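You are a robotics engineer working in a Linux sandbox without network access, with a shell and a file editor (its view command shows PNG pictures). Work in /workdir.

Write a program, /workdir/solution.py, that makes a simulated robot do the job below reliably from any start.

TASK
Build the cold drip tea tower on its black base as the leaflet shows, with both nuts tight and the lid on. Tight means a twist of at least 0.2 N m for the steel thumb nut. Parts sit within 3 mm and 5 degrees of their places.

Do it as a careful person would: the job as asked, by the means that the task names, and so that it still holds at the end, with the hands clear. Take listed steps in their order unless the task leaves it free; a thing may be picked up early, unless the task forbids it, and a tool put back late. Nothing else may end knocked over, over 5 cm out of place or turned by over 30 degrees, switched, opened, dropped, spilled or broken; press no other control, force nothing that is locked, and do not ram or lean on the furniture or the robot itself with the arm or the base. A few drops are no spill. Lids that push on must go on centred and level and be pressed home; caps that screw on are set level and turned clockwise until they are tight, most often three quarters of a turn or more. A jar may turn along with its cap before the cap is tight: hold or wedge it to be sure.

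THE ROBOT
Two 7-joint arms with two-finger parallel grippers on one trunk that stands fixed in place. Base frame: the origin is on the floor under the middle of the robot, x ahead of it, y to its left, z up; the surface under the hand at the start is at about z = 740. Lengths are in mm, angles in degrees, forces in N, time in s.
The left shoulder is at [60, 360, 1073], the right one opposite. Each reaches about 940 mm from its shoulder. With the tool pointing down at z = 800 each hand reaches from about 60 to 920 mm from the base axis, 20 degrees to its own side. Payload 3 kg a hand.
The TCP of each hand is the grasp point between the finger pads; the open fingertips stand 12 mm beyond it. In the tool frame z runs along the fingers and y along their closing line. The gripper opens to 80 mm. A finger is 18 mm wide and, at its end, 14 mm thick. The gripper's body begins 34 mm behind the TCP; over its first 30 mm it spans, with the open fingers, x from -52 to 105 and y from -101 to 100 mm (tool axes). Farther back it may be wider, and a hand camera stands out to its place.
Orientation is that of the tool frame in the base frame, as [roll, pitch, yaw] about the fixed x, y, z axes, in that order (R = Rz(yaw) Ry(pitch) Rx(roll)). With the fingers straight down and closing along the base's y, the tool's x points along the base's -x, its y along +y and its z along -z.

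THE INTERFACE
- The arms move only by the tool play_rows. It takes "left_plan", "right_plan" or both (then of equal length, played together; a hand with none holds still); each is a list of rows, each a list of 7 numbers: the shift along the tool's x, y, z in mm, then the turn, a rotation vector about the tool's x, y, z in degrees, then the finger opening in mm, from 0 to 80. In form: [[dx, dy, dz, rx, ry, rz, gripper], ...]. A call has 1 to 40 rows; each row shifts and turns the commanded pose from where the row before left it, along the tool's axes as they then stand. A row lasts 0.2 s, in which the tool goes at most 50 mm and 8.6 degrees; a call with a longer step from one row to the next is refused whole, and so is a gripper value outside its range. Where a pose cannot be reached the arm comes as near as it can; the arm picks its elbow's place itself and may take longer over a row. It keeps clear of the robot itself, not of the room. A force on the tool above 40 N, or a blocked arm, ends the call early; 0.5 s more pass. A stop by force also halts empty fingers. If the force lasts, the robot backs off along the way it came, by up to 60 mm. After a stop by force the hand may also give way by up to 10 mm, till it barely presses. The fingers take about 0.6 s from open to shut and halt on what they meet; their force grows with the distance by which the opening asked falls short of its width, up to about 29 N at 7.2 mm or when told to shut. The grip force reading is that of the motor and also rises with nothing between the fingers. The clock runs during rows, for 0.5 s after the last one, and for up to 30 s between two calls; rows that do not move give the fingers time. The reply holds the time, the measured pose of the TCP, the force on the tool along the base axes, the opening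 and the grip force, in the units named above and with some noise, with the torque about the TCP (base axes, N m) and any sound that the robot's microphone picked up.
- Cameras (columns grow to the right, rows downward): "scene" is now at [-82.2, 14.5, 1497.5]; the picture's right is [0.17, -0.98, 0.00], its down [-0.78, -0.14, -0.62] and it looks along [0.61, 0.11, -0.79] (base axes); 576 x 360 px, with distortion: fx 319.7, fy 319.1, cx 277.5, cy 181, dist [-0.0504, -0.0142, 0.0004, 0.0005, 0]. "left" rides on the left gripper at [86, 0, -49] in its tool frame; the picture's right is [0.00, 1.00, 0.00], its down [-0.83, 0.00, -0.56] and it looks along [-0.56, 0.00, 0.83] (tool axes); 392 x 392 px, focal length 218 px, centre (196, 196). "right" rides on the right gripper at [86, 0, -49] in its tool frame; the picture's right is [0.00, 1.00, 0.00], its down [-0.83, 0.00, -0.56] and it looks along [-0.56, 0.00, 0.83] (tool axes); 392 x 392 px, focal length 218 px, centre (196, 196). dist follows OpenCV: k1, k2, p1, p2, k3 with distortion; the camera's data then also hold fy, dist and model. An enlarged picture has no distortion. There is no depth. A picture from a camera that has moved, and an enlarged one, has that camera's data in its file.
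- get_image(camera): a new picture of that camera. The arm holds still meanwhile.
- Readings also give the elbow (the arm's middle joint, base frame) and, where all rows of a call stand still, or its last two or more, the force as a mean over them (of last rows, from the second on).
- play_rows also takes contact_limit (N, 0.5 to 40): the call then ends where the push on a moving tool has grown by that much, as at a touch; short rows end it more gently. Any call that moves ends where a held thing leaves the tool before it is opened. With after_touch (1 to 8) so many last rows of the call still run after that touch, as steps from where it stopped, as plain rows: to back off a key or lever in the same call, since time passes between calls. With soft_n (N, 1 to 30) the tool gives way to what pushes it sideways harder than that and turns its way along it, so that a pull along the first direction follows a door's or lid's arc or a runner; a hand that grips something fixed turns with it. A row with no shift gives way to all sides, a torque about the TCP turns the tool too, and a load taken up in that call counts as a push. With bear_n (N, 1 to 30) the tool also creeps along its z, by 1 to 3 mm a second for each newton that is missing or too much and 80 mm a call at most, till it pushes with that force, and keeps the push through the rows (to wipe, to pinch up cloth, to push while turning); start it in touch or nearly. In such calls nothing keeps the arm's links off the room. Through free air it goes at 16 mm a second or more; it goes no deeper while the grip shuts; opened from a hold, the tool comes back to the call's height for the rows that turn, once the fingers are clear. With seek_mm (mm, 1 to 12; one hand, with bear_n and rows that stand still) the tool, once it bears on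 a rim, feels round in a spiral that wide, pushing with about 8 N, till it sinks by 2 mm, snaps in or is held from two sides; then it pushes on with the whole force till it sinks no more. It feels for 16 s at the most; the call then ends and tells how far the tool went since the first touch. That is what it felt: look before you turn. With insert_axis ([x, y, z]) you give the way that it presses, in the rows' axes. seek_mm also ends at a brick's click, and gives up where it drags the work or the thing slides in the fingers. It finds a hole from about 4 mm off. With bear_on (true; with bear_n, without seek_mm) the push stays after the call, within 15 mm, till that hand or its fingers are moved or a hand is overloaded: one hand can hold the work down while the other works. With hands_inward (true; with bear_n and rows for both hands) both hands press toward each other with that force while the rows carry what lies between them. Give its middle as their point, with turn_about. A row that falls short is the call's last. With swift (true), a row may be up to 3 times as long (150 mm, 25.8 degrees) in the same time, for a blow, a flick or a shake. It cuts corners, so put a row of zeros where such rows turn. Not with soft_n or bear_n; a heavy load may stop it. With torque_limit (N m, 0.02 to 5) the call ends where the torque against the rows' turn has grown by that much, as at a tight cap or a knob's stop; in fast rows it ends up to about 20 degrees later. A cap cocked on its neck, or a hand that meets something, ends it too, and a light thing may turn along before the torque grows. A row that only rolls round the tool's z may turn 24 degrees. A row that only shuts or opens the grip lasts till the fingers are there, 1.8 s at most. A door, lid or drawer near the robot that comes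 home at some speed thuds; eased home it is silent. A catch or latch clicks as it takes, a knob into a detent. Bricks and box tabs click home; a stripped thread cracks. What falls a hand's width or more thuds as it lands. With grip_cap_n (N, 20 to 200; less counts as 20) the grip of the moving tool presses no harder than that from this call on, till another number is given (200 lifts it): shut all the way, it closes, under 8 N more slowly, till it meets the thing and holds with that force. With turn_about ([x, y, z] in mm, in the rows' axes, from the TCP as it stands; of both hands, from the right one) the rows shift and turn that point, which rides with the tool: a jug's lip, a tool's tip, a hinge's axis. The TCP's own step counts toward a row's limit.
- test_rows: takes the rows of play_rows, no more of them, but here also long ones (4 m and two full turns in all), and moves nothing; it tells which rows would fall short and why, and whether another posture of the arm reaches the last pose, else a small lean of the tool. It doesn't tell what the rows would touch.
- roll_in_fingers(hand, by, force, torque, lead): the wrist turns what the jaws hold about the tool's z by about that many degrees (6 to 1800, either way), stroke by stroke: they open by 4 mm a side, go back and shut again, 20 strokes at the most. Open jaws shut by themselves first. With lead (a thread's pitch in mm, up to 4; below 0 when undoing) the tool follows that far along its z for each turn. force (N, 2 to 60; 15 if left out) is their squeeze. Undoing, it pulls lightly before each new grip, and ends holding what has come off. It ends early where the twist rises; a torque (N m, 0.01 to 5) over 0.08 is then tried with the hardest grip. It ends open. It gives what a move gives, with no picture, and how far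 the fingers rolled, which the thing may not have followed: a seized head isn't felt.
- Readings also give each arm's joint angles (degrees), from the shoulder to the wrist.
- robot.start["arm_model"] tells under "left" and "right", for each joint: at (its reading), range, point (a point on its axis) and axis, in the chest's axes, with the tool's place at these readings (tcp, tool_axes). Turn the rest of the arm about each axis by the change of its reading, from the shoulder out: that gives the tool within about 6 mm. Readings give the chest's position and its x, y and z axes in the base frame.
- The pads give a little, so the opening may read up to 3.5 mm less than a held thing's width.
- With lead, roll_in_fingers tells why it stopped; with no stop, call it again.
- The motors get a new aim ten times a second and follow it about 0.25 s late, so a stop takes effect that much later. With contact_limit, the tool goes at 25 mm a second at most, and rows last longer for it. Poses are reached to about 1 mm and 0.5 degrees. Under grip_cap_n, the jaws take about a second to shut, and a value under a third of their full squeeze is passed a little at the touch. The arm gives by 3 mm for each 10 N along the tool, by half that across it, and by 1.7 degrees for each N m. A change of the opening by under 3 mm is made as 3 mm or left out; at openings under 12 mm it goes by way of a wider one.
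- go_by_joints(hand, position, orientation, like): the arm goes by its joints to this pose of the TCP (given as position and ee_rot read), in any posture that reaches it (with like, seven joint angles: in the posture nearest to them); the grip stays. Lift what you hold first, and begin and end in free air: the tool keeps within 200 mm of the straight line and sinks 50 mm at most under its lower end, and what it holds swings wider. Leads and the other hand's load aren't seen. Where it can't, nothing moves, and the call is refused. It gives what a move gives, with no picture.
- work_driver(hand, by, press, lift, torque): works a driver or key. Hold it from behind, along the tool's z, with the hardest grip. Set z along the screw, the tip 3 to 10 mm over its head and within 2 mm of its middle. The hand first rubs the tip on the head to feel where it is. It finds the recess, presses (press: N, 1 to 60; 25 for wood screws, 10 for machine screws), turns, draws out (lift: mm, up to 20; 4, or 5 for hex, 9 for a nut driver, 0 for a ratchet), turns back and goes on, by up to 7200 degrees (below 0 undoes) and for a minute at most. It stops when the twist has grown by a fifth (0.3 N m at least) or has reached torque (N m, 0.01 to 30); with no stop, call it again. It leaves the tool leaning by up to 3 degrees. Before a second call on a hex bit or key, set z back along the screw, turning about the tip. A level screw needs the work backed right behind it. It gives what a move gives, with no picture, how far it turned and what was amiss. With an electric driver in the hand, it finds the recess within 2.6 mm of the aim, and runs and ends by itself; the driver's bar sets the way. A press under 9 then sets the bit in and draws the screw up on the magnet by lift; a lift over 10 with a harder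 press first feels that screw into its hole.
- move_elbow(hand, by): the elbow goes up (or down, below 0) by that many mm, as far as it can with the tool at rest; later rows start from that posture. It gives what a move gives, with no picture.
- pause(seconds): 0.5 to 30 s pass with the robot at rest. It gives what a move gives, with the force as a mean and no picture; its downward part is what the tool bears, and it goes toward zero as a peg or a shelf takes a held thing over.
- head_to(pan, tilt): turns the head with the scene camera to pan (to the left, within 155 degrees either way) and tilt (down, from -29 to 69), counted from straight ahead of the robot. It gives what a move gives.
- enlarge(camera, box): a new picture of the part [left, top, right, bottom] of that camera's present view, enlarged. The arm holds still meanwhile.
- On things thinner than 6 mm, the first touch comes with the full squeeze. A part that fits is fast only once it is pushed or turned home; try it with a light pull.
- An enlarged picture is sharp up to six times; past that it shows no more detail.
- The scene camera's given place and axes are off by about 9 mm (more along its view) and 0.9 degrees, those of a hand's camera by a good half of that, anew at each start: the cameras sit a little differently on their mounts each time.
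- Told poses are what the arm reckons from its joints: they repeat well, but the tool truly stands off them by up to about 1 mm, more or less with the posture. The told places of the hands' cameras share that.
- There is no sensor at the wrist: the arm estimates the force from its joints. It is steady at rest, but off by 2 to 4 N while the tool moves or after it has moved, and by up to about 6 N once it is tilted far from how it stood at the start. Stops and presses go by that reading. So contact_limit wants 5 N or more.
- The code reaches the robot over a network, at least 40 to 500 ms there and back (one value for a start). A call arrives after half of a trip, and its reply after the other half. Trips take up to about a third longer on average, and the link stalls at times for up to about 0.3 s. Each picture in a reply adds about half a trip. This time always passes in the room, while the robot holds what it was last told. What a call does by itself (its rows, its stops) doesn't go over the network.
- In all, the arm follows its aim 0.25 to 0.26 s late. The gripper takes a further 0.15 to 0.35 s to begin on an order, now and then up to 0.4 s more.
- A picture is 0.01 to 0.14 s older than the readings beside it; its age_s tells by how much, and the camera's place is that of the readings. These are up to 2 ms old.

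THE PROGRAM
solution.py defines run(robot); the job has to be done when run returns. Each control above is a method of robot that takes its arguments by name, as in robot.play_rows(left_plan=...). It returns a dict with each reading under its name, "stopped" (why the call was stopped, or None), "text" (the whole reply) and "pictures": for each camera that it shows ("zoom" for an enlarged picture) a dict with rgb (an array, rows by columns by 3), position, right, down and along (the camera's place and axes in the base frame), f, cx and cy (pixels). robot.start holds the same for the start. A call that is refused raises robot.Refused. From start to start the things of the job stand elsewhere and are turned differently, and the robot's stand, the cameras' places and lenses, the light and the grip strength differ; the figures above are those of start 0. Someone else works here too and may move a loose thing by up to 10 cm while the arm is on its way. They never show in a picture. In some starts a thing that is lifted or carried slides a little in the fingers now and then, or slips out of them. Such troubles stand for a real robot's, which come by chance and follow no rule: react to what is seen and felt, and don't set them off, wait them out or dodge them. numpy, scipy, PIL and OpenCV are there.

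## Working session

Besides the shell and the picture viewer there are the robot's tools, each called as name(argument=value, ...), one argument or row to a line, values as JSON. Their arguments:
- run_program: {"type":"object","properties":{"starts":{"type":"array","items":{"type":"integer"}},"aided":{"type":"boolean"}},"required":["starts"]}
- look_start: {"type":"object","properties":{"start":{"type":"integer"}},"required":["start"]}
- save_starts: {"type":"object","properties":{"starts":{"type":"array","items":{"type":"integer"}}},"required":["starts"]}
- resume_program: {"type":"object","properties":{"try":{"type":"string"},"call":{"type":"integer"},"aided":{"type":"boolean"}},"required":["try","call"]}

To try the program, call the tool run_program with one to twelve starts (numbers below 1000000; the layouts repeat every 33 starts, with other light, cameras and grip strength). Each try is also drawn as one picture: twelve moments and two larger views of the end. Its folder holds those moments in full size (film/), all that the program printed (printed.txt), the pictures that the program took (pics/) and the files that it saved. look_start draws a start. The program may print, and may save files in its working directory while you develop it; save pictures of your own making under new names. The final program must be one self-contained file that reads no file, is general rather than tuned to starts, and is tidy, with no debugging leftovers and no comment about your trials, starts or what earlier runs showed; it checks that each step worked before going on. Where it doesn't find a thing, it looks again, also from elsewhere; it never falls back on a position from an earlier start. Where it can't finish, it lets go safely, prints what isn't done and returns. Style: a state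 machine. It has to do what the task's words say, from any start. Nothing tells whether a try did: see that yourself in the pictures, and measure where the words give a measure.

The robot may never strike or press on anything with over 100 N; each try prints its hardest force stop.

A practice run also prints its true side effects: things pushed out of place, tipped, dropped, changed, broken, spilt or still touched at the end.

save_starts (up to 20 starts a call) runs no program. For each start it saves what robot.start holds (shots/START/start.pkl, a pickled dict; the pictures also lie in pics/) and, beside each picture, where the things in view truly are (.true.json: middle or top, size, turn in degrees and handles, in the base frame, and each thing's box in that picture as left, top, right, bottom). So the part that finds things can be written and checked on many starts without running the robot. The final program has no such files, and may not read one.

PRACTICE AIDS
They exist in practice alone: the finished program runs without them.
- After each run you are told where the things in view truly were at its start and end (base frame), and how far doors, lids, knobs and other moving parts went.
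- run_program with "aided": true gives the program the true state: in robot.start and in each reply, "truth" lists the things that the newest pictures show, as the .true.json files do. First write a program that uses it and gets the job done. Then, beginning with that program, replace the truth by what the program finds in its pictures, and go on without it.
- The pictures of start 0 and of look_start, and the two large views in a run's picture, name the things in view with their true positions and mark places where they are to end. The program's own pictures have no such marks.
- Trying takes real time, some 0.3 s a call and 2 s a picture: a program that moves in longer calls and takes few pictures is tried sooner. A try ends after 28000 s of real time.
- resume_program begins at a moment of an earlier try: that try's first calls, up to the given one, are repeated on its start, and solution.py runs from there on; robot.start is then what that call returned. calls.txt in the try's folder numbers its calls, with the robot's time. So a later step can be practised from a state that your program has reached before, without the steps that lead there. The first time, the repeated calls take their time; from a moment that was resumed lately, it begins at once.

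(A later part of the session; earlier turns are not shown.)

```bash
cd /workdir; cat src/f_planner.py
```

```text
# ---------------------------------------------------------------------------------------------
# Grips, and the choice among them
# ---------------------------------------------------------------------------------------------

# pose is the tool's in the part's frame; seats tells whether the part can go into the tower so.
# Slanted fingers may stay short of that pose, and take a far part with their tips.
# A rough grip is not square to the part, which may turn as the fingers shut.
Grip = namedtuple("Grip", "pose width opening cost seats short rough", defaults=(False, 0.0, False))
# lift is the way from the pose back to where the hand is free.
Pick = namedtuple("Pick", "arm grip pose lift merit")
# tool is the tool's pose for letting go of a part, and pose the part's after that.
Rest = namedtuple("Rest", "tool pose lift useful")

HOVER = 100.0
MOST_TILT = 51.0
TIP_GAP = 2.5               # between the fingertips and what a part rests on


def far_grips(pose, width, opening):
    return [Grip(pose, width, opening, 8 + short, short=short) for short in (6, 12, 17, 21)
            if short < 11 + width / 5]


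def round_grips(height, slanted_height, width, opening):
    """Grips on a standing round part; slanted ones reach farther."""
    grips = [Grip(tool_pose((0, 0, height), 0), width, opening, 0, True)]
    for tilt in (-15, 15, -22, 22, -30, 30, -38, 38, -45, 45):
        grips.append(Grip(tool_pose((0, 0, slanted_height), 0, tilt), width, opening, abs(tilt) / 6))
    grips.append(Grip(tool_pose((0, 0, slanted_height), 0, -22), width, opening, 14, short=6))
    return grips + far_grips(tool_pose((0, 0, slanted_height), 0, -47), width, opening)


def shelf_grips(hole, low):
    """Grips on a shelf.  If it sits low, the hand passes the posts only with a finger in its hole."""
    inner = np.sqrt(hole ** 2 - 9 ** 2)
    grips = [Grip(tool_pose((0, y, 14.5), 0), 29 - inner, 43 - inner, 20 * (not low), True)
             for y in (-(29 + inner) / 2, (29 + inner) / 2)]
    for x, tilt in itertools.product((0, -30, 30, -60, 60), (0, -18, 18, -33, 33)):
        cost = abs(tilt) / 6 + abs(x) / 15
        grips.append(Grip(tool_pose((x, 0, 15 + 2 * bool(tilt)), 0, tilt), 58, 80, cost, not (low or cost)))
    for tilt in (0, -12, 12, -22, 22):
        inner = np.sqrt(hole ** 2 - (9 + abs(tilt) / 14) ** 2)
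        pose = tool_pose(((82 + inner) / 2, -tilt / 12, 16.5), 90, tilt)
        grips.append(Grip(pose, 82 - inner, 80, 8 + abs(tilt) / 3))
    return grips


STANDING_GRIPS = {
    "flask": round_grips(48, 46, 56, 76),
    "dark shelf": shelf_grips(19, low=True),
    "green glass": round_grips(64, 70, 52, 76),
    "sieve": round_grips(57, 53, 14, 40),
    "pale shelf": shelf_grips(16, low=False),
    "first nut": round_grips(16, 17, 25, 48),
    "second nut": round_grips(16, 17, 25, 48),
    "blue glass": round_grips(80, 86, 58, 80),
    "lid": round_grips(28, 29, 18, 44),
}
# For fallen parts: the grip's height on the axis where the fingers lean against it by 45, 90
# and 135 degrees, the width there, and the opening.
FALLEN_GRIPS = {
    "flask": ((44, 28, 16), 56, 76),
    "green glass": ((64, 50, 28), 52, 74),
    "sieve": ((49, 49, 49), 14, 40),
    "first nut": ((15, 10, 6), 25, 48),
    "second nut": ((15, 10, 6), 25, 48),
    "blue glass": ((82, 55, 29), 58, 80),
    "lid": ((10, 10, 8), 59, 80),
}


def grips_for(name, pose):
    if not posture(pose):
        return STANDING_GRIPS[name]
    (heights, width, opening), grips = FALLEN_GRIPS[name], []
    for slant, side in itertools.product((0, -15, 15, -30, 30, -38, 38, -45, 45, -50, 50), (-1, 1)):
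        tilt = wrapped(side * (lean(pose) + slant))
        tool = tool_pose((0, 0, np.interp(abs(tilt), (45, 90, 135), heights)), 0, tilt)
        grips.append(Grip(tool, width, opening, abs(slant) / 6))
        grips += far_grips(tool, width, opening)[:3] if abs(slant) == 45 else []
    return grips


def rough_grips(name, pose):
    """Grips from any side on a part that lies; they only serve to bring it to a better spot."""
    shape, grips = SHAPES[name], []
    middle = apply(pose, shape.middle)
    for yaw, tilt in itertools.product(range(0, 360, 15), (0, -25, 25, 45)) if posture(pose) == 1 else ():
        tool = inverse(pose) @ tool_pose(middle, yaw, tilt)
        local = apply(inverse(tool), shape.corners)
        width = np.ptp(local[:, 1])
        if width < 75:
            tool = tool @ frame((0, local[:, 1].min() + width / 2, 0))
            grips += [Grip(tool, width, min(80, width + 14), abs(tilt) / 6 + short, short=short, rough=True)
                      for short in ((0, 12) if tilt == 45 else (0,))]
    return grips


def workable(tools):
    """Which of the tool poses point down enough, with a closing line that is level enough."""
    return (tools[..., 2, 2] < -np.cos(np.radians(MOST_TILT))) & (abs(tools[..., 2, 1]) < 0.45)


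def ways_to_rest(shape, grip_pose, opening):
    """For a part held so: pairs of the tool's pose at letting go and the part's, most upright first.

    They are counted from a point of the table.  The part may be let go a little tipped.
    """
    ways = []
    for rest in shape.leans:
        for share, side in itertools.product((0, 0.5, -0.5, 1, -1), (1, -1) if 0 < rest < 180 else (1,)):
            tool = shape.resting(side * rest + share * shape.steady) @ grip_pose
            short = max(0.0, 1.5 - lowest(tool, finger_shape(round(opening)).corners))
            if workable(tool) and short < 4 and lowest(tool, PALM.corners) + short > 3.5:
                ways.append((shifted(tool, short * UP), shape.resting(side * rest)))
            if not shape.steady:
                break
    return ways


def way_back(pick, load):
    """The way to rest in which a part is let go as it lay before; if it was propped up, it will sink."""
    shape, pose = load.shape, pick.pose @ load.pose
    back = inverse(frame((*apply(pose, shape.middle)[:2], lowest(pose, shape.corners))))
    rest = min(shape.leans, key=lambda angle: abs(angle - lean(pose)))
    return back @ pick.pose, frame(yaw=bearing(pose[:3, 2])) @ shape.resting(rest)


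def best_pose(arm, poses, cloud, opening, lift):
    """Of some tool poses that are come at from above, the index of the roomiest, and its merit."""
    ways = np.linspace(0, lift, int(lift / 35) + 2)
    joints, ease = arm.chain.solve(backed(poses[:, None], ways).reshape(-1, 4, 4))
    joints, ease = joints.reshape(len(poses), -1, 7), ease.reshape(len(poses), -1).min(1)

    def merit_of(index, count):
        gap = arm.chain.gaps(joints[index, :count], cloud, opening).min() if ease[index] >= 0 else 0.0
        return 12 * np.log(min(gap, 40) / 3) + 6 * np.log(min(ease[index] + 1, 40)) if gap > 2.5 else -np.inf

    # The whole way down is checked only for those that are best at its end.
    merits, checked = [merit_of(index, 1) for index in range(len(poses))], set()
    while (best := int(np.argmax(merits))) not in checked:
        merits[best] = merit_of(best, len(ways))
        checked.add(best)
    return best, merits[best]


# The wrist's twist, the hand's height, and the direction in which the camera then sees the base.
BASE_VIEWS = ((0, 1130, 0, 0), (-70, 1070, 0.5, -0.3), (-30, 1070, -0.5, -0.3), (30, 1050, 0, -0.45),
              (90, 1070, 0.5, -0.3), (125, 1070, -0.5, -0.3))


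class Planner:
    """Chooses hands, grips and places."""

    def __init__(self, scene, arms):
        self.scene, self.arms = scene, arms
        self.failed = []            # the picks with which the next part could not be taken

    def cloud(self, arm, *left_out):
        """What that arm has to keep clear of while the other is stowed."""
        return np.vstack([cloud_of(self.scene.bodies(*left_out))]
                         + [other.stowed for other in self.arms if other is not arm])

    def cloud_at_seat(self, arm, step):
        return self.cloud(arm, step.part, *[step.support] * bool(step.rim))

    def lift(self, point):
        """How far the hand has to rise from a part that rests at the point till it is free."""
        return max(HOVER, (self.scene.tower_top() + 30 - point[2]) * self.scene.over_base(point, 125))

    def views_of_base(self, arm):
        """Tool poses that show the base from several sides and distances."""
        middle, cloud, found = self.scene.places["base"][:3, 3] + 105 * UP, self.cloud(arm), []
        outwards = bearing(middle - arm.chain.shoulder)
        for twist, height, aside, down in BASE_VIEWS:
            for share, tilt in itertools.product((1.0, 0.75, 0.5), (0, 10, 20)):
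                pose = tool_pose((0, 0, height), outwards + share * twist * arm.chain.sense, tilt)
                camera = pose @ CAMERA_MOUNT
                ray, way = camera[:3, :3] @ [aside * arm.chain.sense, down, 1], middle - camera[:3, 3]
                pose = shifted(pose, way - ray * way[2] / ray[2])
                joints, ease = arm.chain.solve(pose[None])
                if ease[0] > 8 and arm.chain.gaps(joints, cloud, 80)[0] > ROOM:
                    found.append(pose)
                    break
        return found

    def seating(self, arm, step, grip_pose, opening):
        """The best tool pose that seats the part held so, and its merit."""
        seat = self.scene.seat(step)
        poses = seat @ SHAPES[step.part].spins @ grip_pose
        lift = self.scene.tower_top() + 30 - seat[2, 3]
        index, merit = best_pose(arm, poses, self.cloud_at_seat(arm, step), opening, lift)
        return poses[index], merit

    def seaters(self, step):
        """The pairs of arm and grip that can seat the part, each with its merit."""
        merits = [(arm, grip, self.seating(arm, step, grip.pose, grip.width + 6)[1])
                  for arm in self.arms for grip in STANDING_GRIPS[step.part] if grip.seats]
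        return [entry for entry in merits if np.isfinite(entry[2])]

    def picks(self, step, pose, choices):
        """The ways to take the part at that pose, best first; a choice is an arm, a grip and a merit."""
        shape, found = SHAPES[step.part], []
        level = lowest(pose, shape.corners)
        lift = self.lift(np.r_[pose[:2, 3], level])
        if step.rim and self.scene.in_seat(step, pose):
            level = self.scene.seat(step, step.rim)[2, 3] - TIP_GAP / 2
            clouds = {arm: self.cloud_at_seat(arm, step) for arm in self.arms}
        else:
            clouds = {arm: self.cloud(arm, step.part) for arm in self.arms}
        for arm, grip, bonus in choices:
            tools = pose @ shape.spins @ grip.pose
            tools = shifted(tools, -grip.short * unit(tools[:, :3, 2] * [1, 1, 0]))
            deep = np.maximum(0, level + TIP_GAP - lowest(tools, finger_shape(round(grip.opening)).corners))
            tools = backed(tools, deep / way_out(tools)[:, 2].clip(0.1))[workable(tools) & (deep < 10)]
            for failed in (pick.pose for pick in self.failed if pick.arm is arm):
                tools, bonus = tools[abs((tools - failed) * [40, 40, 40, 1]).max((1, 2)) > 15], bonus - 15
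            if len(tools):
                index, merit = best_pose(arm, tools, clouds[arm], grip.opening, lift)
                merit += bonus - grip.cost - 20 * abs(tools[index, 2, 1]) - 50 * arm.camera.dazzled
                found += [Pick(arm, grip, tools[index], lift, merit)] if np.isfinite(merit) else []
        return sorted(found, key=lambda pick: -pick.merit)

    def useful_picks(self, step, pose, seaters):
        """The picks that get a standing part into the tower, or a fallen one more upright."""
        if not posture(pose):
            return self.picks(step, pose, seaters)
        choices = []
        for grip in grips_for(step.part, pose):
            ways = ways_to_rest(SHAPES[step.part], grip.pose, grip.opening)
            if ways and posture(ways[0][1]) < posture(pose):
                choices += [(arm, grip, 0.0) for arm in self.arms]
        return self.picks(step, pose, choices)

    def spots(self, name):
        """Poses on the table with room around them for the part, the best first."""
        shape, cloud = SHAPES[name], cloud_of(self.scene.bodies(name))
        level, found = np.column_stack([cloud[:, :2], np.full(len(cloud), TABLE + 5)]), []
        yaws = np.arange(0, 180, 30) if shape.symmetry == 180 else [0]
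        for x, y, yaw in grid(np.arange(280, 820, 35), np.arange(-420, 420, 35), yaws):
            pose = frame((x, y, TABLE), yaw)
            room = length(level - pose[:3, 3]).min() - shape.radius
            if shape.symmetry == 180 and -55 < room < 70:
                room = shape.distance(apply(inverse(pose), level)).min()
            if room > 22 and self.scene.on_table((x, y), 90):
                found.append((apart(pose, self.scene.places["base"])[0] / 10 - min(room, 70), pose))
        return [pose for _, pose in sorted(found, key=lambda entry: entry[0])]

    def relay(self, step, pick, load, seaters):
        """Where to set a held part down, as upright as can be, so that it can go on from there."""
        arm, opening, spots = pick.arm, pick.grip.opening, self.spots(step.part)[:90]
        cloud, best, most = self.cloud(arm, step.part), None, -np.inf
        ways = ways_to_rest(load.shape, inverse(load.pose), opening)
        for tool, resting in [way_back(pick, load)] if pick.grip.rough else ways:
            good = tried = 0
            for spot in spots:
                placings, lift = spot @ load.shape.spins, self.lift(spot[:3, 3])
                index, merit = best_pose(arm, placings @ tool, cloud, opening, lift)
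                if np.isfinite(merit):
                    onward = self.useful_picks(step, placings[index] @ resting, seaters)
                    good, tried = good + bool(onward), tried + 1
                    merit += onward[0].merit - good if onward else -1000
                    rest = Rest(placings[index] @ tool, placings[index] @ resting, lift, bool(onward))
                    best, most = (rest, merit) if merit > most else (best, most)
                if good == 8 or tried == 24:
                    break
            if good:
                break
        return best

    def detours(self, step, pose, useful):
        """Picks for setting a part down elsewhere, each with the worst posture that is worth it."""
        for pick in useful[:6]:
            yield pick, posture(pose) - 1
        for grips in (grips_for, rough_grips):
            choices = itertools.product(self.arms, grips(step.part, pose), [0.0])
            for pick in self.picks(step, pose, choices)[:6]:
                yield pick, posture(pose)

    def choose(self, step):
        """How to take the part, and whether it can go straight into the tower."""
        shape, pose, seaters = *self.scene.body(step.part), self.seaters(step)
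        if not seaters:
            raise Trouble("neither hand has room to put the part into the tower")
        useful = self.useful_picks(step, pose, seaters)
        if useful and not posture(pose):
            return useful[0], True
        for pick, worst in self.detours(step, pose, useful):
            load = Body(shape, inverse(pick.pose) @ shape.aligned(pose, pick.pose))
            rest = self.relay(step, pick, load, seaters)
            if rest and rest.useful and posture(rest.pose) <= worst:
                return pick, False
        if not self.failed:         # what was found there may be some other thing
            self.scene.mistakes.append(self.scene.middle(step.part))
        self.failed.clear()
        raise Trouble("neither hand can get at the part")
```

```bash
cd /workdir; cat src/g_task.py
```

```text
# ---------------------------------------------------------------------------------------------
# The job
# ---------------------------------------------------------------------------------------------

class State(enum.Enum):
    """Each value is the name of the Builder's method for that state."""
    PARK = "park"
    FIND_BASE = "find_base"
    CALIBRATE = "calibrate"
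    SURVEY = "survey"
    CHOOSE = "choose"
    APPROACH = "approach"
    GRASP = "grasp"
    LOOK_AROUND = "look_around"
    LIFT = "lift"
    SET_DOWN = "set_down"
    CARRY = "carry"
    ALIGN = "align"
    INSERT = "insert"
    TIGHTEN = "tighten"
    SETTLE = "settle"
    RELEASE = "release"
    CHECK = "check"
    RECOVER = "recover"
    ABANDON = "abandon"
    FINISH = "finish"
    DONE = "done"


OVER_PARTS, OVER_ALL = TABLE + 100, TABLE + 285
GAP = 7.0                   # between a part and its support, for the last look
SLIDE = 4.0                 # how far the part may slide in the fingers after that look
NUT_TORQUE, NUT_PITCH = 0.35, 1.25
WELL_PLACED, PLACED = 1.8, 3.0
MOST_TROUBLES, MOST_PICKS, MOST_REGRIPS = 9, 24, 2      # for each part
MOST_ENDINGS = 4
# Where a part is aimed, try after try, beside the measured middle of its seat.
NUDGES = ((0, 0), (0, 0), (0.9, 0), (-0.5, 0.8), (-0.5, -0.8), (-1.7, 0), (0.9, 1.5), (0.9, -1.5))
QUARTERS = [(x, y, x + 220, y + 220) for x in (0, 172) for y in (0, 172)]
# Where a hand looks at the table from: x, y outwards on its own side, z, yaw inwards, tilt.
VIEWPOINTS = ((470, 220, 1230, 0, -15), (680, 150, 1120, 0, -15), (380, 330, 1120, 60, -5),
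              (640, 300, 1120, 110, -5), (420, 60, 1130, -50, -10))


class Builder:
    """The state machine: each state is a method that returns the next state."""

    def __init__(self, robot):
        self.robot, self.scene = robot, Scene()
        self.arms = [Arm(robot, "left"), Arm(robot, "right")]
        self.planner = Planner(self.scene, self.arms)
        self.steps = list(STEPS)    # those still to do
        self.count = Counter()      # of the troubles and tries with the present part
        self.arm = self.pick = None
        self.direct = False         # whether the pick takes the part straight into the tower
        self.tight = False          # whether the present part, if a nut, has reached its torque

    def run(self):
        state = State.PARK
        while state is not State.DONE:
            try:
                state = getattr(self, state.value)()
            except (Trouble, self.robot.Refused) as trouble:
                print(f"{state.value}, {self.step.part if self.steps else 'at the end'}: {trouble}")
                state = self.after_trouble(state)
        left = ", ".join(step.part for step in self.steps)
        print(f"Not done; these are not in the tower: {left}." if left else "The tower is built.")

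    def after_trouble(self, state):
        if state in (State.ABANDON, State.FINISH):
            self.count["endings"] += 1
            return State.FINISH if self.count["endings"] < MOST_ENDINGS else State.DONE
        self.count["troubles"] += 1
        if self.count["troubles"] > MOST_TROUBLES:
            return State.ABANDON
        if state in (State.APPROACH, State.GRASP, State.LOOK_AROUND):
            self.planner.failed.append(self.pick)
        return state if state in (State.PARK, State.FIND_BASE, State.CALIBRATE) else State.RECOVER

    @property
    def step(self):
        return self.steps[0]

    @property
    def is_nut(self):
        return kind(self.step.part) == "nut"

    @property
    def is_shelf(self):
        return kind(self.step.part) == "shelf"

    # ----- moving and looking

    def other(self, arm):
        return self.arms[arm is self.arms[0]]

    def floor(self):
        return OVER_PARTS if "leaflet" in self.scene.places else OVER_ALL

    def stow(self, arm):
        if apart(arm.pose, arm.home)[0] > 10:
            other = self.other(arm)
            cloud = np.vstack([cloud_of(self.scene.bodies()), other.chain.cloud(other.joints)])
            arm.travel(arm.home, cloud, self.floor())

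    def travel(self, arm, goal):
        self.stow(self.other(arm))
        arm.travel(goal, self.planner.cloud(arm), self.floor())

    def back_off(self, arm):
        """Takes the hand and its load up, as far as the arm can, till they are clear of what is near."""
        near = "base" in self.scene.places and self.scene.over_base(arm.pose[:3, 3], 20)
        way = (self.scene.tower_top() + 23 if near else OVER_PARTS) - lowest(arm.pose, arm.corners())
        if arm.pose[2, 3] < OVER_ALL + 60:
            arm.glide(backed(arm.aim, max(way, 25.0)), 15.0)

    def measure_load(self, view):
        """Finds out how the part sits in the fingers, and tells whether it is seen there."""
        fit = measure_held(view, self.arm.load)
        if fit.quality < 0.6:
            self.arm.refresh()
        if fit.quality > 0.4:
            self.arm.load = Body(self.arm.load.shape, fit.pose)
        return fit.quality > 0.4

    def load_in(self, view):
        """Measures the held part, and returns it where the picture shows it."""
        if not self.measure_load(view):
            raise Trouble("the part is not seen in the fingers")
        return Body(self.arm.load.shape, view.tool @ self.arm.load.pose)

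    def locate_base(self, view, held=()):
        if not self.scene.locate("base", [view], held):
            raise Trouble("the base is not where it was")

    def over_seat(self, height):
        """The tool pose that holds the part's foot at this height over its support's."""
        shape, pose = self.arm.held
        return shape.aligned(self.scene.seat(self.step, height), pose) @ inverse(self.arm.load.pose)

    def height_of(self, z):
        return z - self.scene.places[self.step.support][2, 3]

    def foot_height(self):
        return self.height_of(self.arm.held.pose[2, 3])

    def rest_height(self):
        """The lowest height to which the fingers can take the part's foot."""
        fingertips = self.height_of(lowest(self.arm.pose, finger_shape(0).corners))
        return max(self.step.seat, self.foot_height() - fingertips + self.step.rim + 1.2)

    # ----- getting ready

    def park(self):
        for arm in self.arms:
            arm.rise(max(0.0, OVER_ALL + 40 - arm.pose[2, 3]))
        for arm in self.arms:
            self.stow(arm)
        return State.FIND_BASE

    def find_base(self):
        camera = Camera()
        for pan, tilt in ((0, 50), (20, 45), (-20, 55)):
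            self.robot.head_to(pan=pan, tilt=tilt)
            view = View(self.robot.get_image(camera="scene")["pictures"]["scene"], camera)
            for fit in Chart([view], [], cell=4.0).candidates(SHAPES["base"], 1):
                if fit.quality > SEEN:
                    self.scene.places["base"] = fit.pose
                    return State.CALIBRATE
        raise Trouble("the base is not seen")

    def calibrate(self):
        """Each hand's camera finds its own mount from pictures of the base."""
        for arm in self.arms:
            sightings, base, arm.camera.mount = [], self.scene.places["base"], np.eye(4)
            for pose in self.planner.views_of_base(arm):
                self.travel(arm, pose)
                if not sightings:
                    chart = Chart([arm.look()], [], base[:2, 3] - 280, base[:2, 3] + 280)
                    fits = chart.candidates(SHAPES["base"], 1)
                    base = fits[0].pose if fits and fits[0].quality > SEEN else base
                view = arm.look(arm.frame_around(apply(base, ROUGH_BASE.corners * 1.15)))
                fit, sighting = sight_base(view, base, 25.0)
                if fit.quality > 0.6:
                    sightings.append(sighting)
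                    base, miss = calibrate(arm.camera, sightings, base)
                    self.scene.places["base"] = base
            if len(sightings) < 4 or miss > 1.0:
                raise Trouble(f"the {arm.side} camera's pictures of the base do not agree")
        return State.SURVEY

    def survey(self):
        """Looks over the table, from one place after another, till every thing is found."""
        scene, part, views = self.scene, self.step.part, []
        for index, (x, y, z, yaw, tilt) in enumerate(VIEWPOINTS):
            for arm in self.arms[::-1]:
                self.travel(arm, tool_pose((x, y * arm.outwards, z), -yaw * arm.outwards, tilt))
                views += [arm.look(box) for box in QUARTERS]
            views = [view for view in views if not view.camera.dazzled] or views
            # Fallen parts are harder to make out, so they are judged from more sides.
            if index >= scene.disturbed and scene.find_all(self.step, views):
                break
        for name in ("leaflet", part):
            if name not in scene.places:
                scene.mistakes.clear()
                raise Trouble(f"the {name} is not seen")
        return State.CHOOSE

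    # ----- taking a part

    def choose(self):
        if self.step.part not in self.scene.places:
            return State.SURVEY
        self.count["picks"] += 1
        if self.count["picks"] > MOST_PICKS:
            return State.ABANDON
        self.pick, self.direct = self.planner.choose(self.step)
        self.arm = self.pick.arm
        return State.APPROACH

    def approach(self):
        """Comes over the part and looks whether it and its neighbours are as they were."""
        arm, scene = self.arm, self.scene
        planned = dict(scene.places)
        arm.set_fingers(self.pick.grip.opening)
        self.travel(arm, backed(self.pick.pose, self.pick.lift))
        if not self.sight_part(scene.disturbed):
            return State.LOOK_AROUND
        scene.review([arm.look()])
        return State.GRASP if self.follow_part(planned) else State.CHOOSE

    def sight_part(self, may_have_fallen):
        """Measures the part from close by, and tells whether it is there."""
        name, scene = self.step.part, self.scene
        views = [self.arm.look_at(scene.body(name))]
        if not shown(views, scene.body(name), scene.bodies(name), 0.25):
            return True
        if may_have_fallen and not scene.in_seat(self.step, scene.places[name]):
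            return scene.inspect(name, views)
        return scene.confirm(name, views)

    def follow_part(self, planned):
        """Moves the pick along with the part, and tells whether things are still much as planned."""
        before, now = planned[self.step.part], self.scene.places[self.step.part]
        turns = self.is_shelf or posture(now) == 1 or posture(now) != posture(before)
        change = now @ inverse(before) if turns else frame((now - before)[:3, 3])
        self.pick = self.pick._replace(pose=change @ self.pick.pose)
        moved = max(apart(pose, self.scene.places[name])[0] for name, pose in planned.items())
        return max(moved, apart(change, np.eye(4))[1]) < 8

    def grasp(self):
        """Goes down to the part, with a look at it half way and one at the end, and shuts the fingers."""
        name, arm, scene = self.step.part, self.arm, self.scene
        arm.go(backed(self.pick.pose, self.pick.lift))
        up = way_out(self.pick.pose)
        for way, pace in ((35.0, 5.0), (0.0, 2.5)):
            if arm.lower([((arm.pose - self.pick.pose)[:3, 3] @ up - way, pace)], up=up):
                raise Trouble("the hand met something on its way to the part")
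            planned = dict(scene.places)
            there = self.sight_part(scene.disturbed and way > 0)
            if not (there and self.follow_part(planned)):
                arm.go(backed(arm.aim, self.pick.lift - way), 25.0)
                return State.CHOOSE if there else State.LOOK_AROUND
            arm.steer(backed(self.pick.pose, way), tolerance=0.7, tries=2)
        # The fingers will centre the part between them, and leave it as it is in the other two ways.
        pose = SHAPES[name].aligned(scene.places[name], self.pick.pose)
        planned, found = inverse(self.pick.pose) @ pose, inverse(arm.pose) @ pose
        load = Body(SHAPES[name], shifted(planned, (found - planned)[:3, 3] * [1, 0, 1]))
        if not arm.take(load, self.pick.grip):
            raise Trouble("the fingers did not shut on the part")
        del scene.places[name]
        scene.mistakes.clear()
        self.count["nudges"] = self.count["setbacks"] = 0
        return State.LIFT

    def look_around(self):
        """The part is not under the hand; it may have been moved."""
        name, scene = self.step.part, self.scene
        scene.mistakes.append(scene.middle(name))
        del scene.places[name]
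        if not scene.find(name, [self.arm.look()], scene.mistakes[-1], scene.disturbed):
            raise Trouble("the part is not where it was")
        return State.CHOOSE

    def lift(self):
        """Lifts the part; one that has been taken again in its seat stays in there."""
        step, arm = self.step, self.arm
        if self.direct and self.scene.in_seat(step, arm.held.pose):
            if self.is_nut:
                return State.TIGHTEN
            arm.rise(2.0)
            self.load_in(arm.look_at(arm.held))
            return State.INSERT
        arm.go(backed(arm.aim, self.pick.lift), 25.0)
        return State.CARRY if self.direct else State.SET_DOWN

    def set_down(self):
        """Puts the part on a free spot from which it can be taken anew."""
        step, arm, opening = self.step, self.arm, self.pick.grip.opening
        self.measure_load(arm.look_at(arm.held))
        rest = self.planner.relay(step, self.pick, arm.load, self.planner.seaters(step))
        if rest is None:
            raise Trouble("there is no free spot for the part")
        letting_go = rest.tool @ arm.load.pose
        self.travel(arm, backed(rest.tool, rest.lift))
        view = arm.look()
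        doubt = 5 if self.measure_load(view) else 25
        self.scene.review([view], [arm.held])
        if overlap(Body(arm.load.shape, rest.pose), self.scene.bodies()) > -12:
            raise Trouble("the spot for the part is no longer free")
        goal, fingers = letting_go @ inverse(arm.load.pose), finger_shape(round(opening)).corners
        goal = shifted(goal, max(0.0, TABLE + 1.5 - lowest(goal, fingers)) * UP)
        arm.go(backed(goal, rest.lift))
        spare = min(4.0, lowest(goal, fingers) - TABLE - 1.5)
        arm.lower([(rest.lift - 1 - doubt, 5.0), (1 + doubt + spare, 0.8)], up=way_out(goal))
        if arm.pose[2, 3] > goal[2, 3] + doubt:
            raise Trouble("the part met something over the table")
        self.scene.places[step.part] = rest.pose
        arm.let_go(opening)
        arm.go(backed(arm.aim, rest.lift), 25.0)
        return State.CHOOSE

    # ----- putting it into the tower

    def carry(self):
        """Brings the part over the tower and measures both."""
        step, arm, seat = self.step, self.arm, self.scene.seat(self.step)
        seated, merit = self.planner.seating(arm, step, inverse(arm.load.pose), self.pick.grip.width + 6)
        if not np.isfinite(merit) or not workable(seated):
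            return State.SET_DOWN
        over = shifted(seated, (self.scene.tower_top() + 25 - seat[2, 3]) * UP)
        if self.is_shelf:
            # It would hide the posts, so it is held aside: away from the hand, or towards the arm.
            side = (seat - seated)[:3, 3] + (arm.chain.shoulder - seat[:3, 3]) / 100
            over = shifted(over, 77 * np.sign(side @ seat[:3, 1]) * seat[:3, 1])
        self.travel(arm, over)
        view = arm.look()
        self.locate_base(view, [self.load_in(view)])
        return State.ALIGN

    def align(self):
        """Holds the part just over its seat, looks at both, and steers the one over the other."""
        step, arm, scene = self.step, self.arm, self.scene
        if self.foot_height() > step.entry + GAP + 3:
            arm.go(self.over_seat(max(step.entry + GAP, self.height_of(scene.tower_top() + 12))), 15.0)
            if arm.lower([(self.foot_height() - step.entry - GAP, 4.0)]):
                raise Trouble("the part met something over its place")
        corners = arm.load.shape.corners
        around = [apply(arm.held.pose, corners * [1.3, 1.3, 0.8]),
                  apply(scene.seat(step, step.entry - 8), corners * [1.3, 1.3, 0])]
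        view = arm.look(arm.frame_around(np.vstack(around)))
        held = [self.load_in(view)]
        if not self.is_shelf and not scene.adjust(step.support, [view], held):
            self.locate_base(arm.look(), held)
        goal = shifted(self.over_seat(step.entry + GAP - 3), (*NUDGES[self.count["nudges"]], 0))
        if apart(arm.pose, goal)[0] > 12:
            raise Trouble("the part and its seat are far apart")
        arm.steer(goal, arm.load.pose[:3, 3])
        return State.INSERT

    def insert(self):
        """Lowers the part into its seat; if it catches, lifts it for another try."""
        step, arm, height = self.step, self.arm, self.foot_height()
        if self.is_nut:
            arm.lower([(height - step.seat, 0.7)])
            if abs(self.foot_height() - step.entry) < 2.5:
                arm.feel_in()
            if self.foot_height() < step.entry - 2.5:
                return State.TIGHTEN
        else:
            inside, nearly = min(height, step.entry - 3), self.rest_height() + 2
            caught = arm.lower([(height - inside, 0.8), (inside - nearly, max(1.0, (inside - nearly) / 30))])
            home = self.rest_height() + SLIDE
            if caught and self.is_shelf and home < self.foot_height() < step.entry - 2:
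                arm.feel_in()
            if self.foot_height() < home:
                return State.SETTLE
        self.count["nudges"] += 1
        if self.count["nudges"] >= len(NUDGES):
            self.count["nudges"] = 0
            raise Trouble("the part does not go in")
        arm.rise(step.entry + GAP - self.foot_height(), 6.0)
        return State.ALIGN

    def tighten(self):
        step, arm = self.step, self.arm
        self.scene.places[step.part] = self.scene.seat(step)
        deepest = arm.pose[2, 3] - (self.foot_height() - step.seat) - 2.5
        for _ in range(5):
            self.tight = arm.screw(NUT_TORQUE, NUT_PITCH)
            if arm.stopped or arm.pose[2, 3] < deepest:
                break
        return State.RELEASE

    def settle(self):
        """Uses the seat's play to bring the part nearer to the tower's middle, and presses it home."""
        step, arm, rest = self.step, self.arm, self.rest_height()
        inwards = self.scene.place(step) - self.scene.seat(step)[:3, 3]
        arm.steer(shifted(self.over_seat(rest + 2), inwards / 2), arm.load.pose[:3, 3], tries=3)
        arm.lower([(self.foot_height() - rest + step.press / 2 * (rest <= step.seat), 0.6)], step.press)
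        if self.foot_height() > rest + SLIDE:
            raise Trouble("the part does not go home")
        return State.RELEASE

    def release(self):
        step, arm = self.step, self.arm
        self.scene.places[step.part] = self.scene.seat(step)
        arm.let_go(self.pick.grip.width + (16 if step.rim else 6))
        arm.rise(max(45.0, self.scene.tower_top() + 35 - arm.pose[2, 3]), 15.0)
        if self.is_nut:
            arm.unwind()
        return State.CHECK

    def check(self):
        """Measures the part against the tower; one that sits badly or is not tight is taken again."""
        step, arm, scene = self.step, self.arm, self.scene
        self.locate_base(arm.look_at(*scene.tower()))
        if not scene.find_in_tower(step, [arm.look_at(scene.body(step.part))]):
            raise Trouble("the part is not seen in its place")
        pose = scene.places[step.part]
        allowed = WELL_PLACED if self.count["regrips"] < MOST_REGRIPS else PLACED
        off = (pose[:3, 3] - scene.place(step)) * (UP if self.is_nut else 1)    # a thread centres its nut
        if length(off) > allowed or lean(pose) > 3 or self.is_nut and not self.tight:
            self.count["regrips"] += 1
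            return State.CHOOSE
        scene.built.append(step.part)
        del self.steps[0]
        self.count, self.tight, self.planner.failed = Counter(), False, []
        return State.CHOOSE if self.steps else State.FINISH

    # ----- after a trouble, and at the end

    def recover(self):
        """Backs off; a part that is still held is tried again, any other is looked for anew."""
        step, arm, scene = self.step, self.arm, self.scene
        if arm is None:
            return State.SURVEY
        arm.refresh()
        if not arm.load:
            arm.set_fingers(max(arm.opening, self.pick.grip.width + 6))
        self.back_off(arm)
        if arm.load:
            self.count["setbacks"] += 1
            return State.CARRY if self.direct and self.count["setbacks"] == 1 else State.SET_DOWN
        scene.disturbed = True
        scene.places.pop(step.part, None)
        if scene.over_base(arm.pose[:3, 3]):
            if scene.find_in_tower(step, [arm.look_at(Body(SHAPES[step.part], scene.seat(step)))]):
                return State.CHECK
        return State.SURVEY

    def abandon(self):
        """Gives the job up; a part that is still held is put on the table."""
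        if self.arm and self.arm.load:
            self.back_off(self.arm)
            self.set_down()
        return State.FINISH

    def finish(self):
        for arm in self.arms:
            if arm.load:
                arm.lower([(lowest(arm.pose, arm.corners()) - TABLE + 3, 3.0)])
                arm.let_go(arm.width + 10)
            self.back_off(arm)
        for arm in self.arms:
            self.stow(arm)
        return State.DONE


def run(robot):
    Builder(robot).run()
```

```bash
cd /workdir; cp finals/v3.py solution.py; cat dev/hooks.py; cat dev/t58.py; ls runs | tail -15
```

```text
# ============================ development hooks (not part of the final program) ================
import pickle as _pickle, time as _time, traceback as _tb, os as _os
from PIL import Image as _Image
np.set_printoptions(precision=2, suppress=True, linewidth=220)
_NAMES={'tea tower base':'base','amber tea flask':'flask','green leaf glass':'green glass','blue water glass':'blue glass','dark lower shelf':'dark shelf','pale upper shelf':'pale shelf','leaf sieve':'sieve','wooden tower lid':'lid','steel thumb nut':'nut','tea tower leaflet':'leaflet'}
class _D: last_print=None; state=''; t=0; calls=0; pics=0; builder=None; log=[]; truth=[]; n=0; last=None
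_LOG=open('log.txt','w'); _print=print
def _p(*a): _print(f'[{_D.t:6.1f} c{_D.calls}]',*a,file=_LOG,flush=True)
def print(*a):
    _p('PRINT',*a)
    if a!=_D.last_print: _print(*a)
    _D.last_print=a
class _Robot:
    def __init__(s,r): s._r=r; s.start=r.start; s.Refused=r.Refused
    def __getattr__(s,k):
        f=getattr(s._r,k)
        def g(**kw):
            try: res=f(**kw)
            except s._r.Refused as e:
                _p('REFUSED',k,e,{a:np.round(b,1) for a,b in kw.items() if a in('position','orientation','like')}); raise
            _D.calls+=1; _D.t=res.get('t',_D.t)
            if k in('get_image','enlarge'):
                _D.pics+=1
                if 'truth' in res: _D.truth=res['truth']
                return res
            _D.last=res
            side=kw.get('hand') or ('left' if 'left_plan' in kw else 'right')
            extra=[l for l in res['text'].split('\n') if l and not l.startswith(('stopped','t:','left_','right_','chest','head','left joints','right joints','truth'))]
            if k!='head_to' and (VERBOSE or extra or res['stopped']):
                rows=kw.get(side+'_plan')
                _p('   ',k if not rows else f'rows{len(rows)}',side[0],res[side+'_position'],res[side+'_ee_rot'],'F',res[side+'_wrist_force'],'M',res[side+'_moment'],'w',res[side+'_gripper_width'],'j',[int(round(j)) for j in res[side+'_joint angles']],(res['stopped'] or '').replace('the force on the tool changed by as much as was asked','TOUCH').split('; the commanded')[0],[e for e in extra if e not in _D.log] or '')
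                _D.log=[e for e in extra if 'so far' in e]
            return res
        return g
def _pose(p): return f'{p[:3,3]} yaw {bearing(p[:3,0]):.2f} lean {lean(p):.2f}'
def _overlay(view,bodies,others,tag):
    im=cv2.resize(view.rgb,None,fx=2,fy=2,interpolation=cv2.INTER_CUBIC).copy()
    for b in bodies:
        pts,_=view.outline(b,others)
        for u,v in view.project(pts)*2: cv2.circle(im,(int(u*8-4),int(v*8-4)),6,(255,0,255),-1,cv2.LINE_AA,3)
    _D.n+=1; _Image.fromarray(im).save(f'o{_D.n:03d}_{tag.replace(" ","_")}.jpg',quality=85)
def _name(shape): return next((n for n,s in SHAPES.items() if s is shape),'base' if isinstance(shape,Tower) else '?')
def _pack(v): return dict(rgb=v.rgb,told=v.told,focal=v.focal,centre=v.centre,nominal=v.nominal,mount=v.camera.mount,tints=list(v.camera.tints),tool=getattr(v,'tool',None),width=getattr(v,'width',80))
def _dump(kind,**kw):
    for k in ('views',):
        kw[k]=[_pack(v) for v in kw[k]]
    kw['places']=dict(_D.builder.scene.places); kw['built']=list(_D.builder.scene.built); kw['truth']=_D.truth
    _pickle.dump(kw,open(f'd{_D.n:03d}_{kind}.pkl','wb'))
def _true(name,pose):
    c=[t for t in _D.truth if _NAMES.get(t['name']) and _NAMES[t['name']] in name]
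    if not c: return ''
    mid=apply(pose,[0,0,SHAPES[name].corners[:,2].max()/2])
    t=min(c,key=lambda t:length(np.array(t['centre'])-mid))
    return f"| truth-est {np.array(t['centre'])-mid} yaw {t['yaw']} tilt {t.get('tilt')}"
def _wrap(owner,name,after):
    f=getattr(owner,name) if not isinstance(owner,dict) else owner[name]
    def g(*a,**k):
        r=f(*a,**k); after(r,*a,**k); return r
    if isinstance(owner,dict): owner[name]=g
    else: setattr(owner,name,g)
_G=globals()
def _a_look(r,arm,*a,**k): r.width=arm.width
_wrap(Arm,'look',_a_look)
def _a_held(r,view,load):
    n=_name(load.shape); d=r.pose@inverse(load.pose)
    _p('  held',n,f'q {r.quality:.2f} foot {r.pose[:3,3]} moved {r.pose[:3,3]-load.pose[:3,3]} turn {rotation_vector(d[:3,:3])}',_true(n,view.tool@r.pose))
    _overlay(view,[Body(load.shape,view.tool@r.pose)],[],'held_'+n); _dump('held',views=[view],name=n,prior=load.pose,fit=tuple(r))
_wrap(_G,'measure_held',_a_held)
_accept=Scene.accept
def _acc(s,name,views,fits,held=()):
    old=s.places.get(name); shape,others=s.target(name); before=dict(s.places)
    r=_accept(s,name,views,fits,held)
    if not fits: _p('  accept',name,'no fits'); return r
    best=max(fits,key=lambda f:f.quality); pose=s.places[name] if r and name not in s.built else best.pose
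    caller=__import__('sys')._getframe(1).f_code.co_name
    if caller!='confirm' or name==(_D.builder.steps[0].part if _D.builder.steps else '') or name=='base' or not r or apart(old,pose)[0]>2:
        _p('  accept',caller,name,r,'q',np.array(sorted([f.quality for f in fits])[::-1][:4]),f'col {colour_match(views,Body(shape,best.pose),[*others,*held]):.2f}',_pose(pose),'moved',pose[:3,3]-old[:3,3] if old is not None else '',_true(name,pose))
        v=(clearest(views,Body(shape,pose),others,1) or views)[0]
        _overlay(v,[Body(shape,pose)],[*others,*held],caller+'_'+name)
        if len(views)==1: _dump('measure',views=views,name=name,prior=old,fit=tuple(best),before=before,held=[(_name(o.shape),o.pose) for o in held])
    return r
Scene.accept=_acc
_adjust=Scene.adjust
def _adj(s,name,views,held):
    old=s.places[name]; r=_adjust(s,name,views,held); new=s.places[name]
    _p('  adjust',name,r,_pose(new),'moved',new[:3,3]-old[:3,3],_true(name,new)); _overlay(views[0],[s.body(name)],s.bodies(name)+held,'adjust_'+name)
    return r
Scene.adjust=_adj
def _a_table(r,s,views):
    _D.n+=1; _dump('survey',views=views)
    if 'leaflet' in s.places: _p('  leaflet',_pose(s.places['leaflet']),_true('leaflet',s.places['leaflet']))
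_wrap(Scene,'find_table',_a_table)
def _a_cal(r,camera,sightings,base): _p('  calibrate',len(sightings),_pose(r[0]),f'miss {r[1]:.2f}',camera.mount[:3,3],rotation_vector(camera.mount[:3,:3]))
_wrap(_G,'calibrate',_a_cal)
def _a_sight(r,view,*a):
    if r[0].quality<0.75: _p('  sight_base q',round(r[0].quality,2)); _overlay(view,[Body(SHAPES['base'],r[0].pose)],[],'sight')
_wrap(_G,'sight_base',_a_sight)
def _a_choose(r,pl,step):
    pick=r[0]; j,ease=pick.arm.chain.solve(pick.pose[None]); gaps=pick.arm.chain.gaps(j,pl.cloud(pick.arm,step.part),pick.grip.opening)
    _p('  choose',step.part,pick.arm.side,'direct' if r[1] else 'RELAY',f'w {pick.grip.width:.0f} tilt {180-lean(pick.pose):.0f} gap {gaps[0]:.0f} ease {ease[0]:.0f}',pick.pose[:3,3],f'part lean {lean(pl.scene.places[step.part]):.0f}')
_wrap(Planner,'choose',_a_choose)
def _where(b):
    if not b.arm.load or b.step.support not in b.scene.places: return ''
    rel=inverse(b.scene.seat(b.step))@b.arm.held.pose
    return f"foot {b.foot_height():.1f} (entry {b.step.entry} seat {b.step.seat}) off {rel[:2,3]} lean {lean(rel):.1f} yaw {wrapped(bearing(rel[:3,0]),180):.1f}"
def _a_steer(r,arm,goal,point=(0,0,0),*a,**k): _p('  steer err',apply(goal,point)-apply(arm.pose,point),rotation_vector(goal[:3,:3]@arm.pose[:3,:3].T))
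_wrap(Arm,'steer',_a_steer)
def _a_lower(r,arm,*a,**k): _p('  lower','TOUCH' if r else 'free',_where(_D.builder) if _D.state in('align','insert','settle') else '')
_wrap(Arm,'lower',_a_lower)
def _a_feel(r,arm): _p('  FEEL_IN',_where(_D.builder),arm.stopped)
_wrap(Arm,'feel_in',_a_feel)
def _a_intower(r,s,step,views):
    if r:
        p=s.places[step.part]; _p('  in tower',step.part,'off place',p[:3,3]-s.place(step),f'lean {lean(p):.1f}')
_wrap(Scene,'find_in_tower',_a_intower)
def _a_route(r,arm,goal,cloud,floor): _p('  route',arm.side,len(r),'top',round(max(p[2,3] for p,_ in r)))
if VERBOSE: _wrap(Arm,'route',_a_route)
_rng=np.random.default_rng()
if DROP and DROP[0].startswith('rand'): DROP=list(_rng.choice(['flask','dark','green','sieve','pale','first','second','blue','lid'],int(DROP[0][4:]),replace=False,p=np.array([3,1,3,3,1,2,2,3,3])/21))
def _drop(b):
    "practice: lets the part slip, as the robot's own troubles do"
    arm=b.arm; key=b.step.part.split()[0]
    if key in DROP and arm.load:
        DROP.remove(key); tilt=_rng.uniform(-DROP_TILT,DROP_TILT)
        arm.glide(shifted(arm.aim@frame(pitch=tilt),_rng.uniform(0,60)*UP),30)
        print('INJECTED DROP',key,f'tilt {tilt:.0f}')
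        w=arm.opening; row=lambda o:[0,0,0,0,0,0,o]
        b.robot.play_rows(**{arm.side+'_plan':[row(min(80,w+30))]*3}); b.robot.play_rows(**{arm.side+'_plan':[row(w)]*3})
def _a_lift(r,b):
    if r in(State.CARRY,State.SET_DOWN): _drop(b)
_wrap(Builder,'lift',_a_lift)
def _state(name):
    f=getattr(Builder,name)
    def g(b):
        _D.state=name; _p('STATE',name,b.steps[0].part if b.steps else '',f'cpu {_time.process_time():.0f} pics {_D.pics}')
        if name in('carry','insert','tighten','choose','release','recover','survey','grasp','set_down','check'): _save(b,name)
        if (name,b.steps[0].part if b.steps else '')==STOP_AT: raise SystemExit
        return f(b)
    setattr(Builder,name,g)
def _save(b,state):
    d=dict(state=state,places=b.scene.places,built=b.scene.built,table=b.scene.table,steps=[tuple(s) for s in b.steps],direct=b.direct,tight=b.tight,count=dict(b.count),disturbed=b.scene.disturbed,arm=b.arm and b.arm.side,
      pick=b.pick and (tuple(b.pick.grip),b.pick.pose,b.pick.lift),
      arms=[dict(aim=a.aim,opening=a.opening,load=a.load and (_name(a.load.shape),a.load.pose),mount=a.camera.mount,offsets=a.camera.offsets,tints=a.camera.tints) for a in b.arms])
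    _pickle.dump(d,open(f's{_D.calls:04d}_{state}.pkl','wb'))
def _restore(b,d):
    b.scene.places,b.scene.built,b.scene.table=d['places'],d['built'],d['table']
    b.steps=[s for s in STEPS if s.part in [t[0] for t in d['steps']]]; b.direct,b.tight,b.count,b.scene.disturbed=d['direct'],d['tight'],Counter(d['count']),d['disturbed']
    for a,e in zip(b.arms,d['arms']):
        a.aim,a.opening=e['aim'],e['opening']; a.load=e['load'] and Body(SHAPES[e['load'][0]],e['load'][1])
        a.camera.mount,a.camera.offsets,a.camera.tints=e['mount'],e['offsets'],e['tints']
        if a.side==d['arm']: b.arm=a
    if d['pick']: b.pick=Pick(b.arm,Grip(*d['pick'][0]),d['pick'][1],d['pick'][2],0)
    return State(d['state'])
for _s in State:
    if _s is not State.DONE: _state(_s.value)
def run(robot):
    r=_Robot(robot)
    if RESUME:
        d=_pickle.loads(RESUME); st=dict(d['start']); st.update({k:v for k,v in robot.start.items() if k!='arm_model'})
        if 'left_position' not in robot.start: st.update(r.pause(seconds=0.5))
        r.start=st
    b=_D.builder=Builder(r)
    try:
        if RESUME:
            first=_restore(b,d); b.park=lambda: first
        if 'experiment' in _G: experiment(b)
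        else: b.run()
    except SystemExit: pass
    except Exception: _tb.print_exc(file=__import__('sys').stdout)
    _p('END',f'cpu {_time.process_time():.0f} pics {_D.pics}'); _print(f'calls {_D.calls} pics {_D.pics} t {_D.t:.0f} cpu {_time.process_time():.0f}')
exec(open('/workdir/dev/lib.py').read())
class R:
    class Refused(Exception): pass
def builder(n,f):
    r=R(); r.start=pickle.load(open(f'/workdir/shots/{n%33}/start.pkl','rb')); b=Builder(r); d=pickle.load(open(f,'rb'))
    b.scene.places,b.scene.built,b.scene.table,b.scene.disturbed=d['places'],d['built'],d['table'],True
    b.steps=[s for s in STEPS if s.part in [t[0] for t in d['steps']]]
    for a,e in zip(b.arms,d['arms']): a.aim=a.pose=e['aim']; a.opening=a.width=e['opening']
    return b
def lying(mid,l,b): return frame(mid,b,l)@frame(-SHAPES['sieve'].middle)
def show(b):
    t=time.time()
    try:
        pick,direct=b.planner.choose(b.step); j,e=pick.arm.chain.solve(pick.pose[None])
        print(pick.arm.side,pick.grip.width,pick.grip.rough,'tilt',round(180-lean(pick.pose)),pick.pose[:3,3],pick.arm.chain.gaps(j,b.planner.cloud(pick.arm,'sieve'),pick.grip.opening),f'{time.time()-t:.0f}s')
    except Trouble as e: print(e)
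if __name__=='__main__':
    f=sorted(glob.glob('/workdir/runs/035_start111/s*choose*'))[-1]; b=builder(111,f)
    a=b.arms[0]; a.joints=np.array([16,55,9,66,-14,56,-208.]); a.width=69
    print('route',len(a.route(a.home,b.planner.cloud(a),b.floor())))
    b.scene.places['sieve']=lying((776,108,760),121,-55); show(b)
    f=sorted(glob.glob('/workdir/runs/035_start115/s*choose*'))[-1]; b=builder(115,f)
    d=load(sorted(glob.glob('/workdir/runs/035_start115/d*survey*'))[1]); b.scene.places.pop('sieve'); print(b.scene.find_on_top('sieve',d['views'])); show(b)
035_start113
035_start114
035_start115
035_start116
035_start117
036_start118
036_start119
036_start120
036_start121
036_start122
036_start123
036_start124
036_start125
036_start126
036_start127
```

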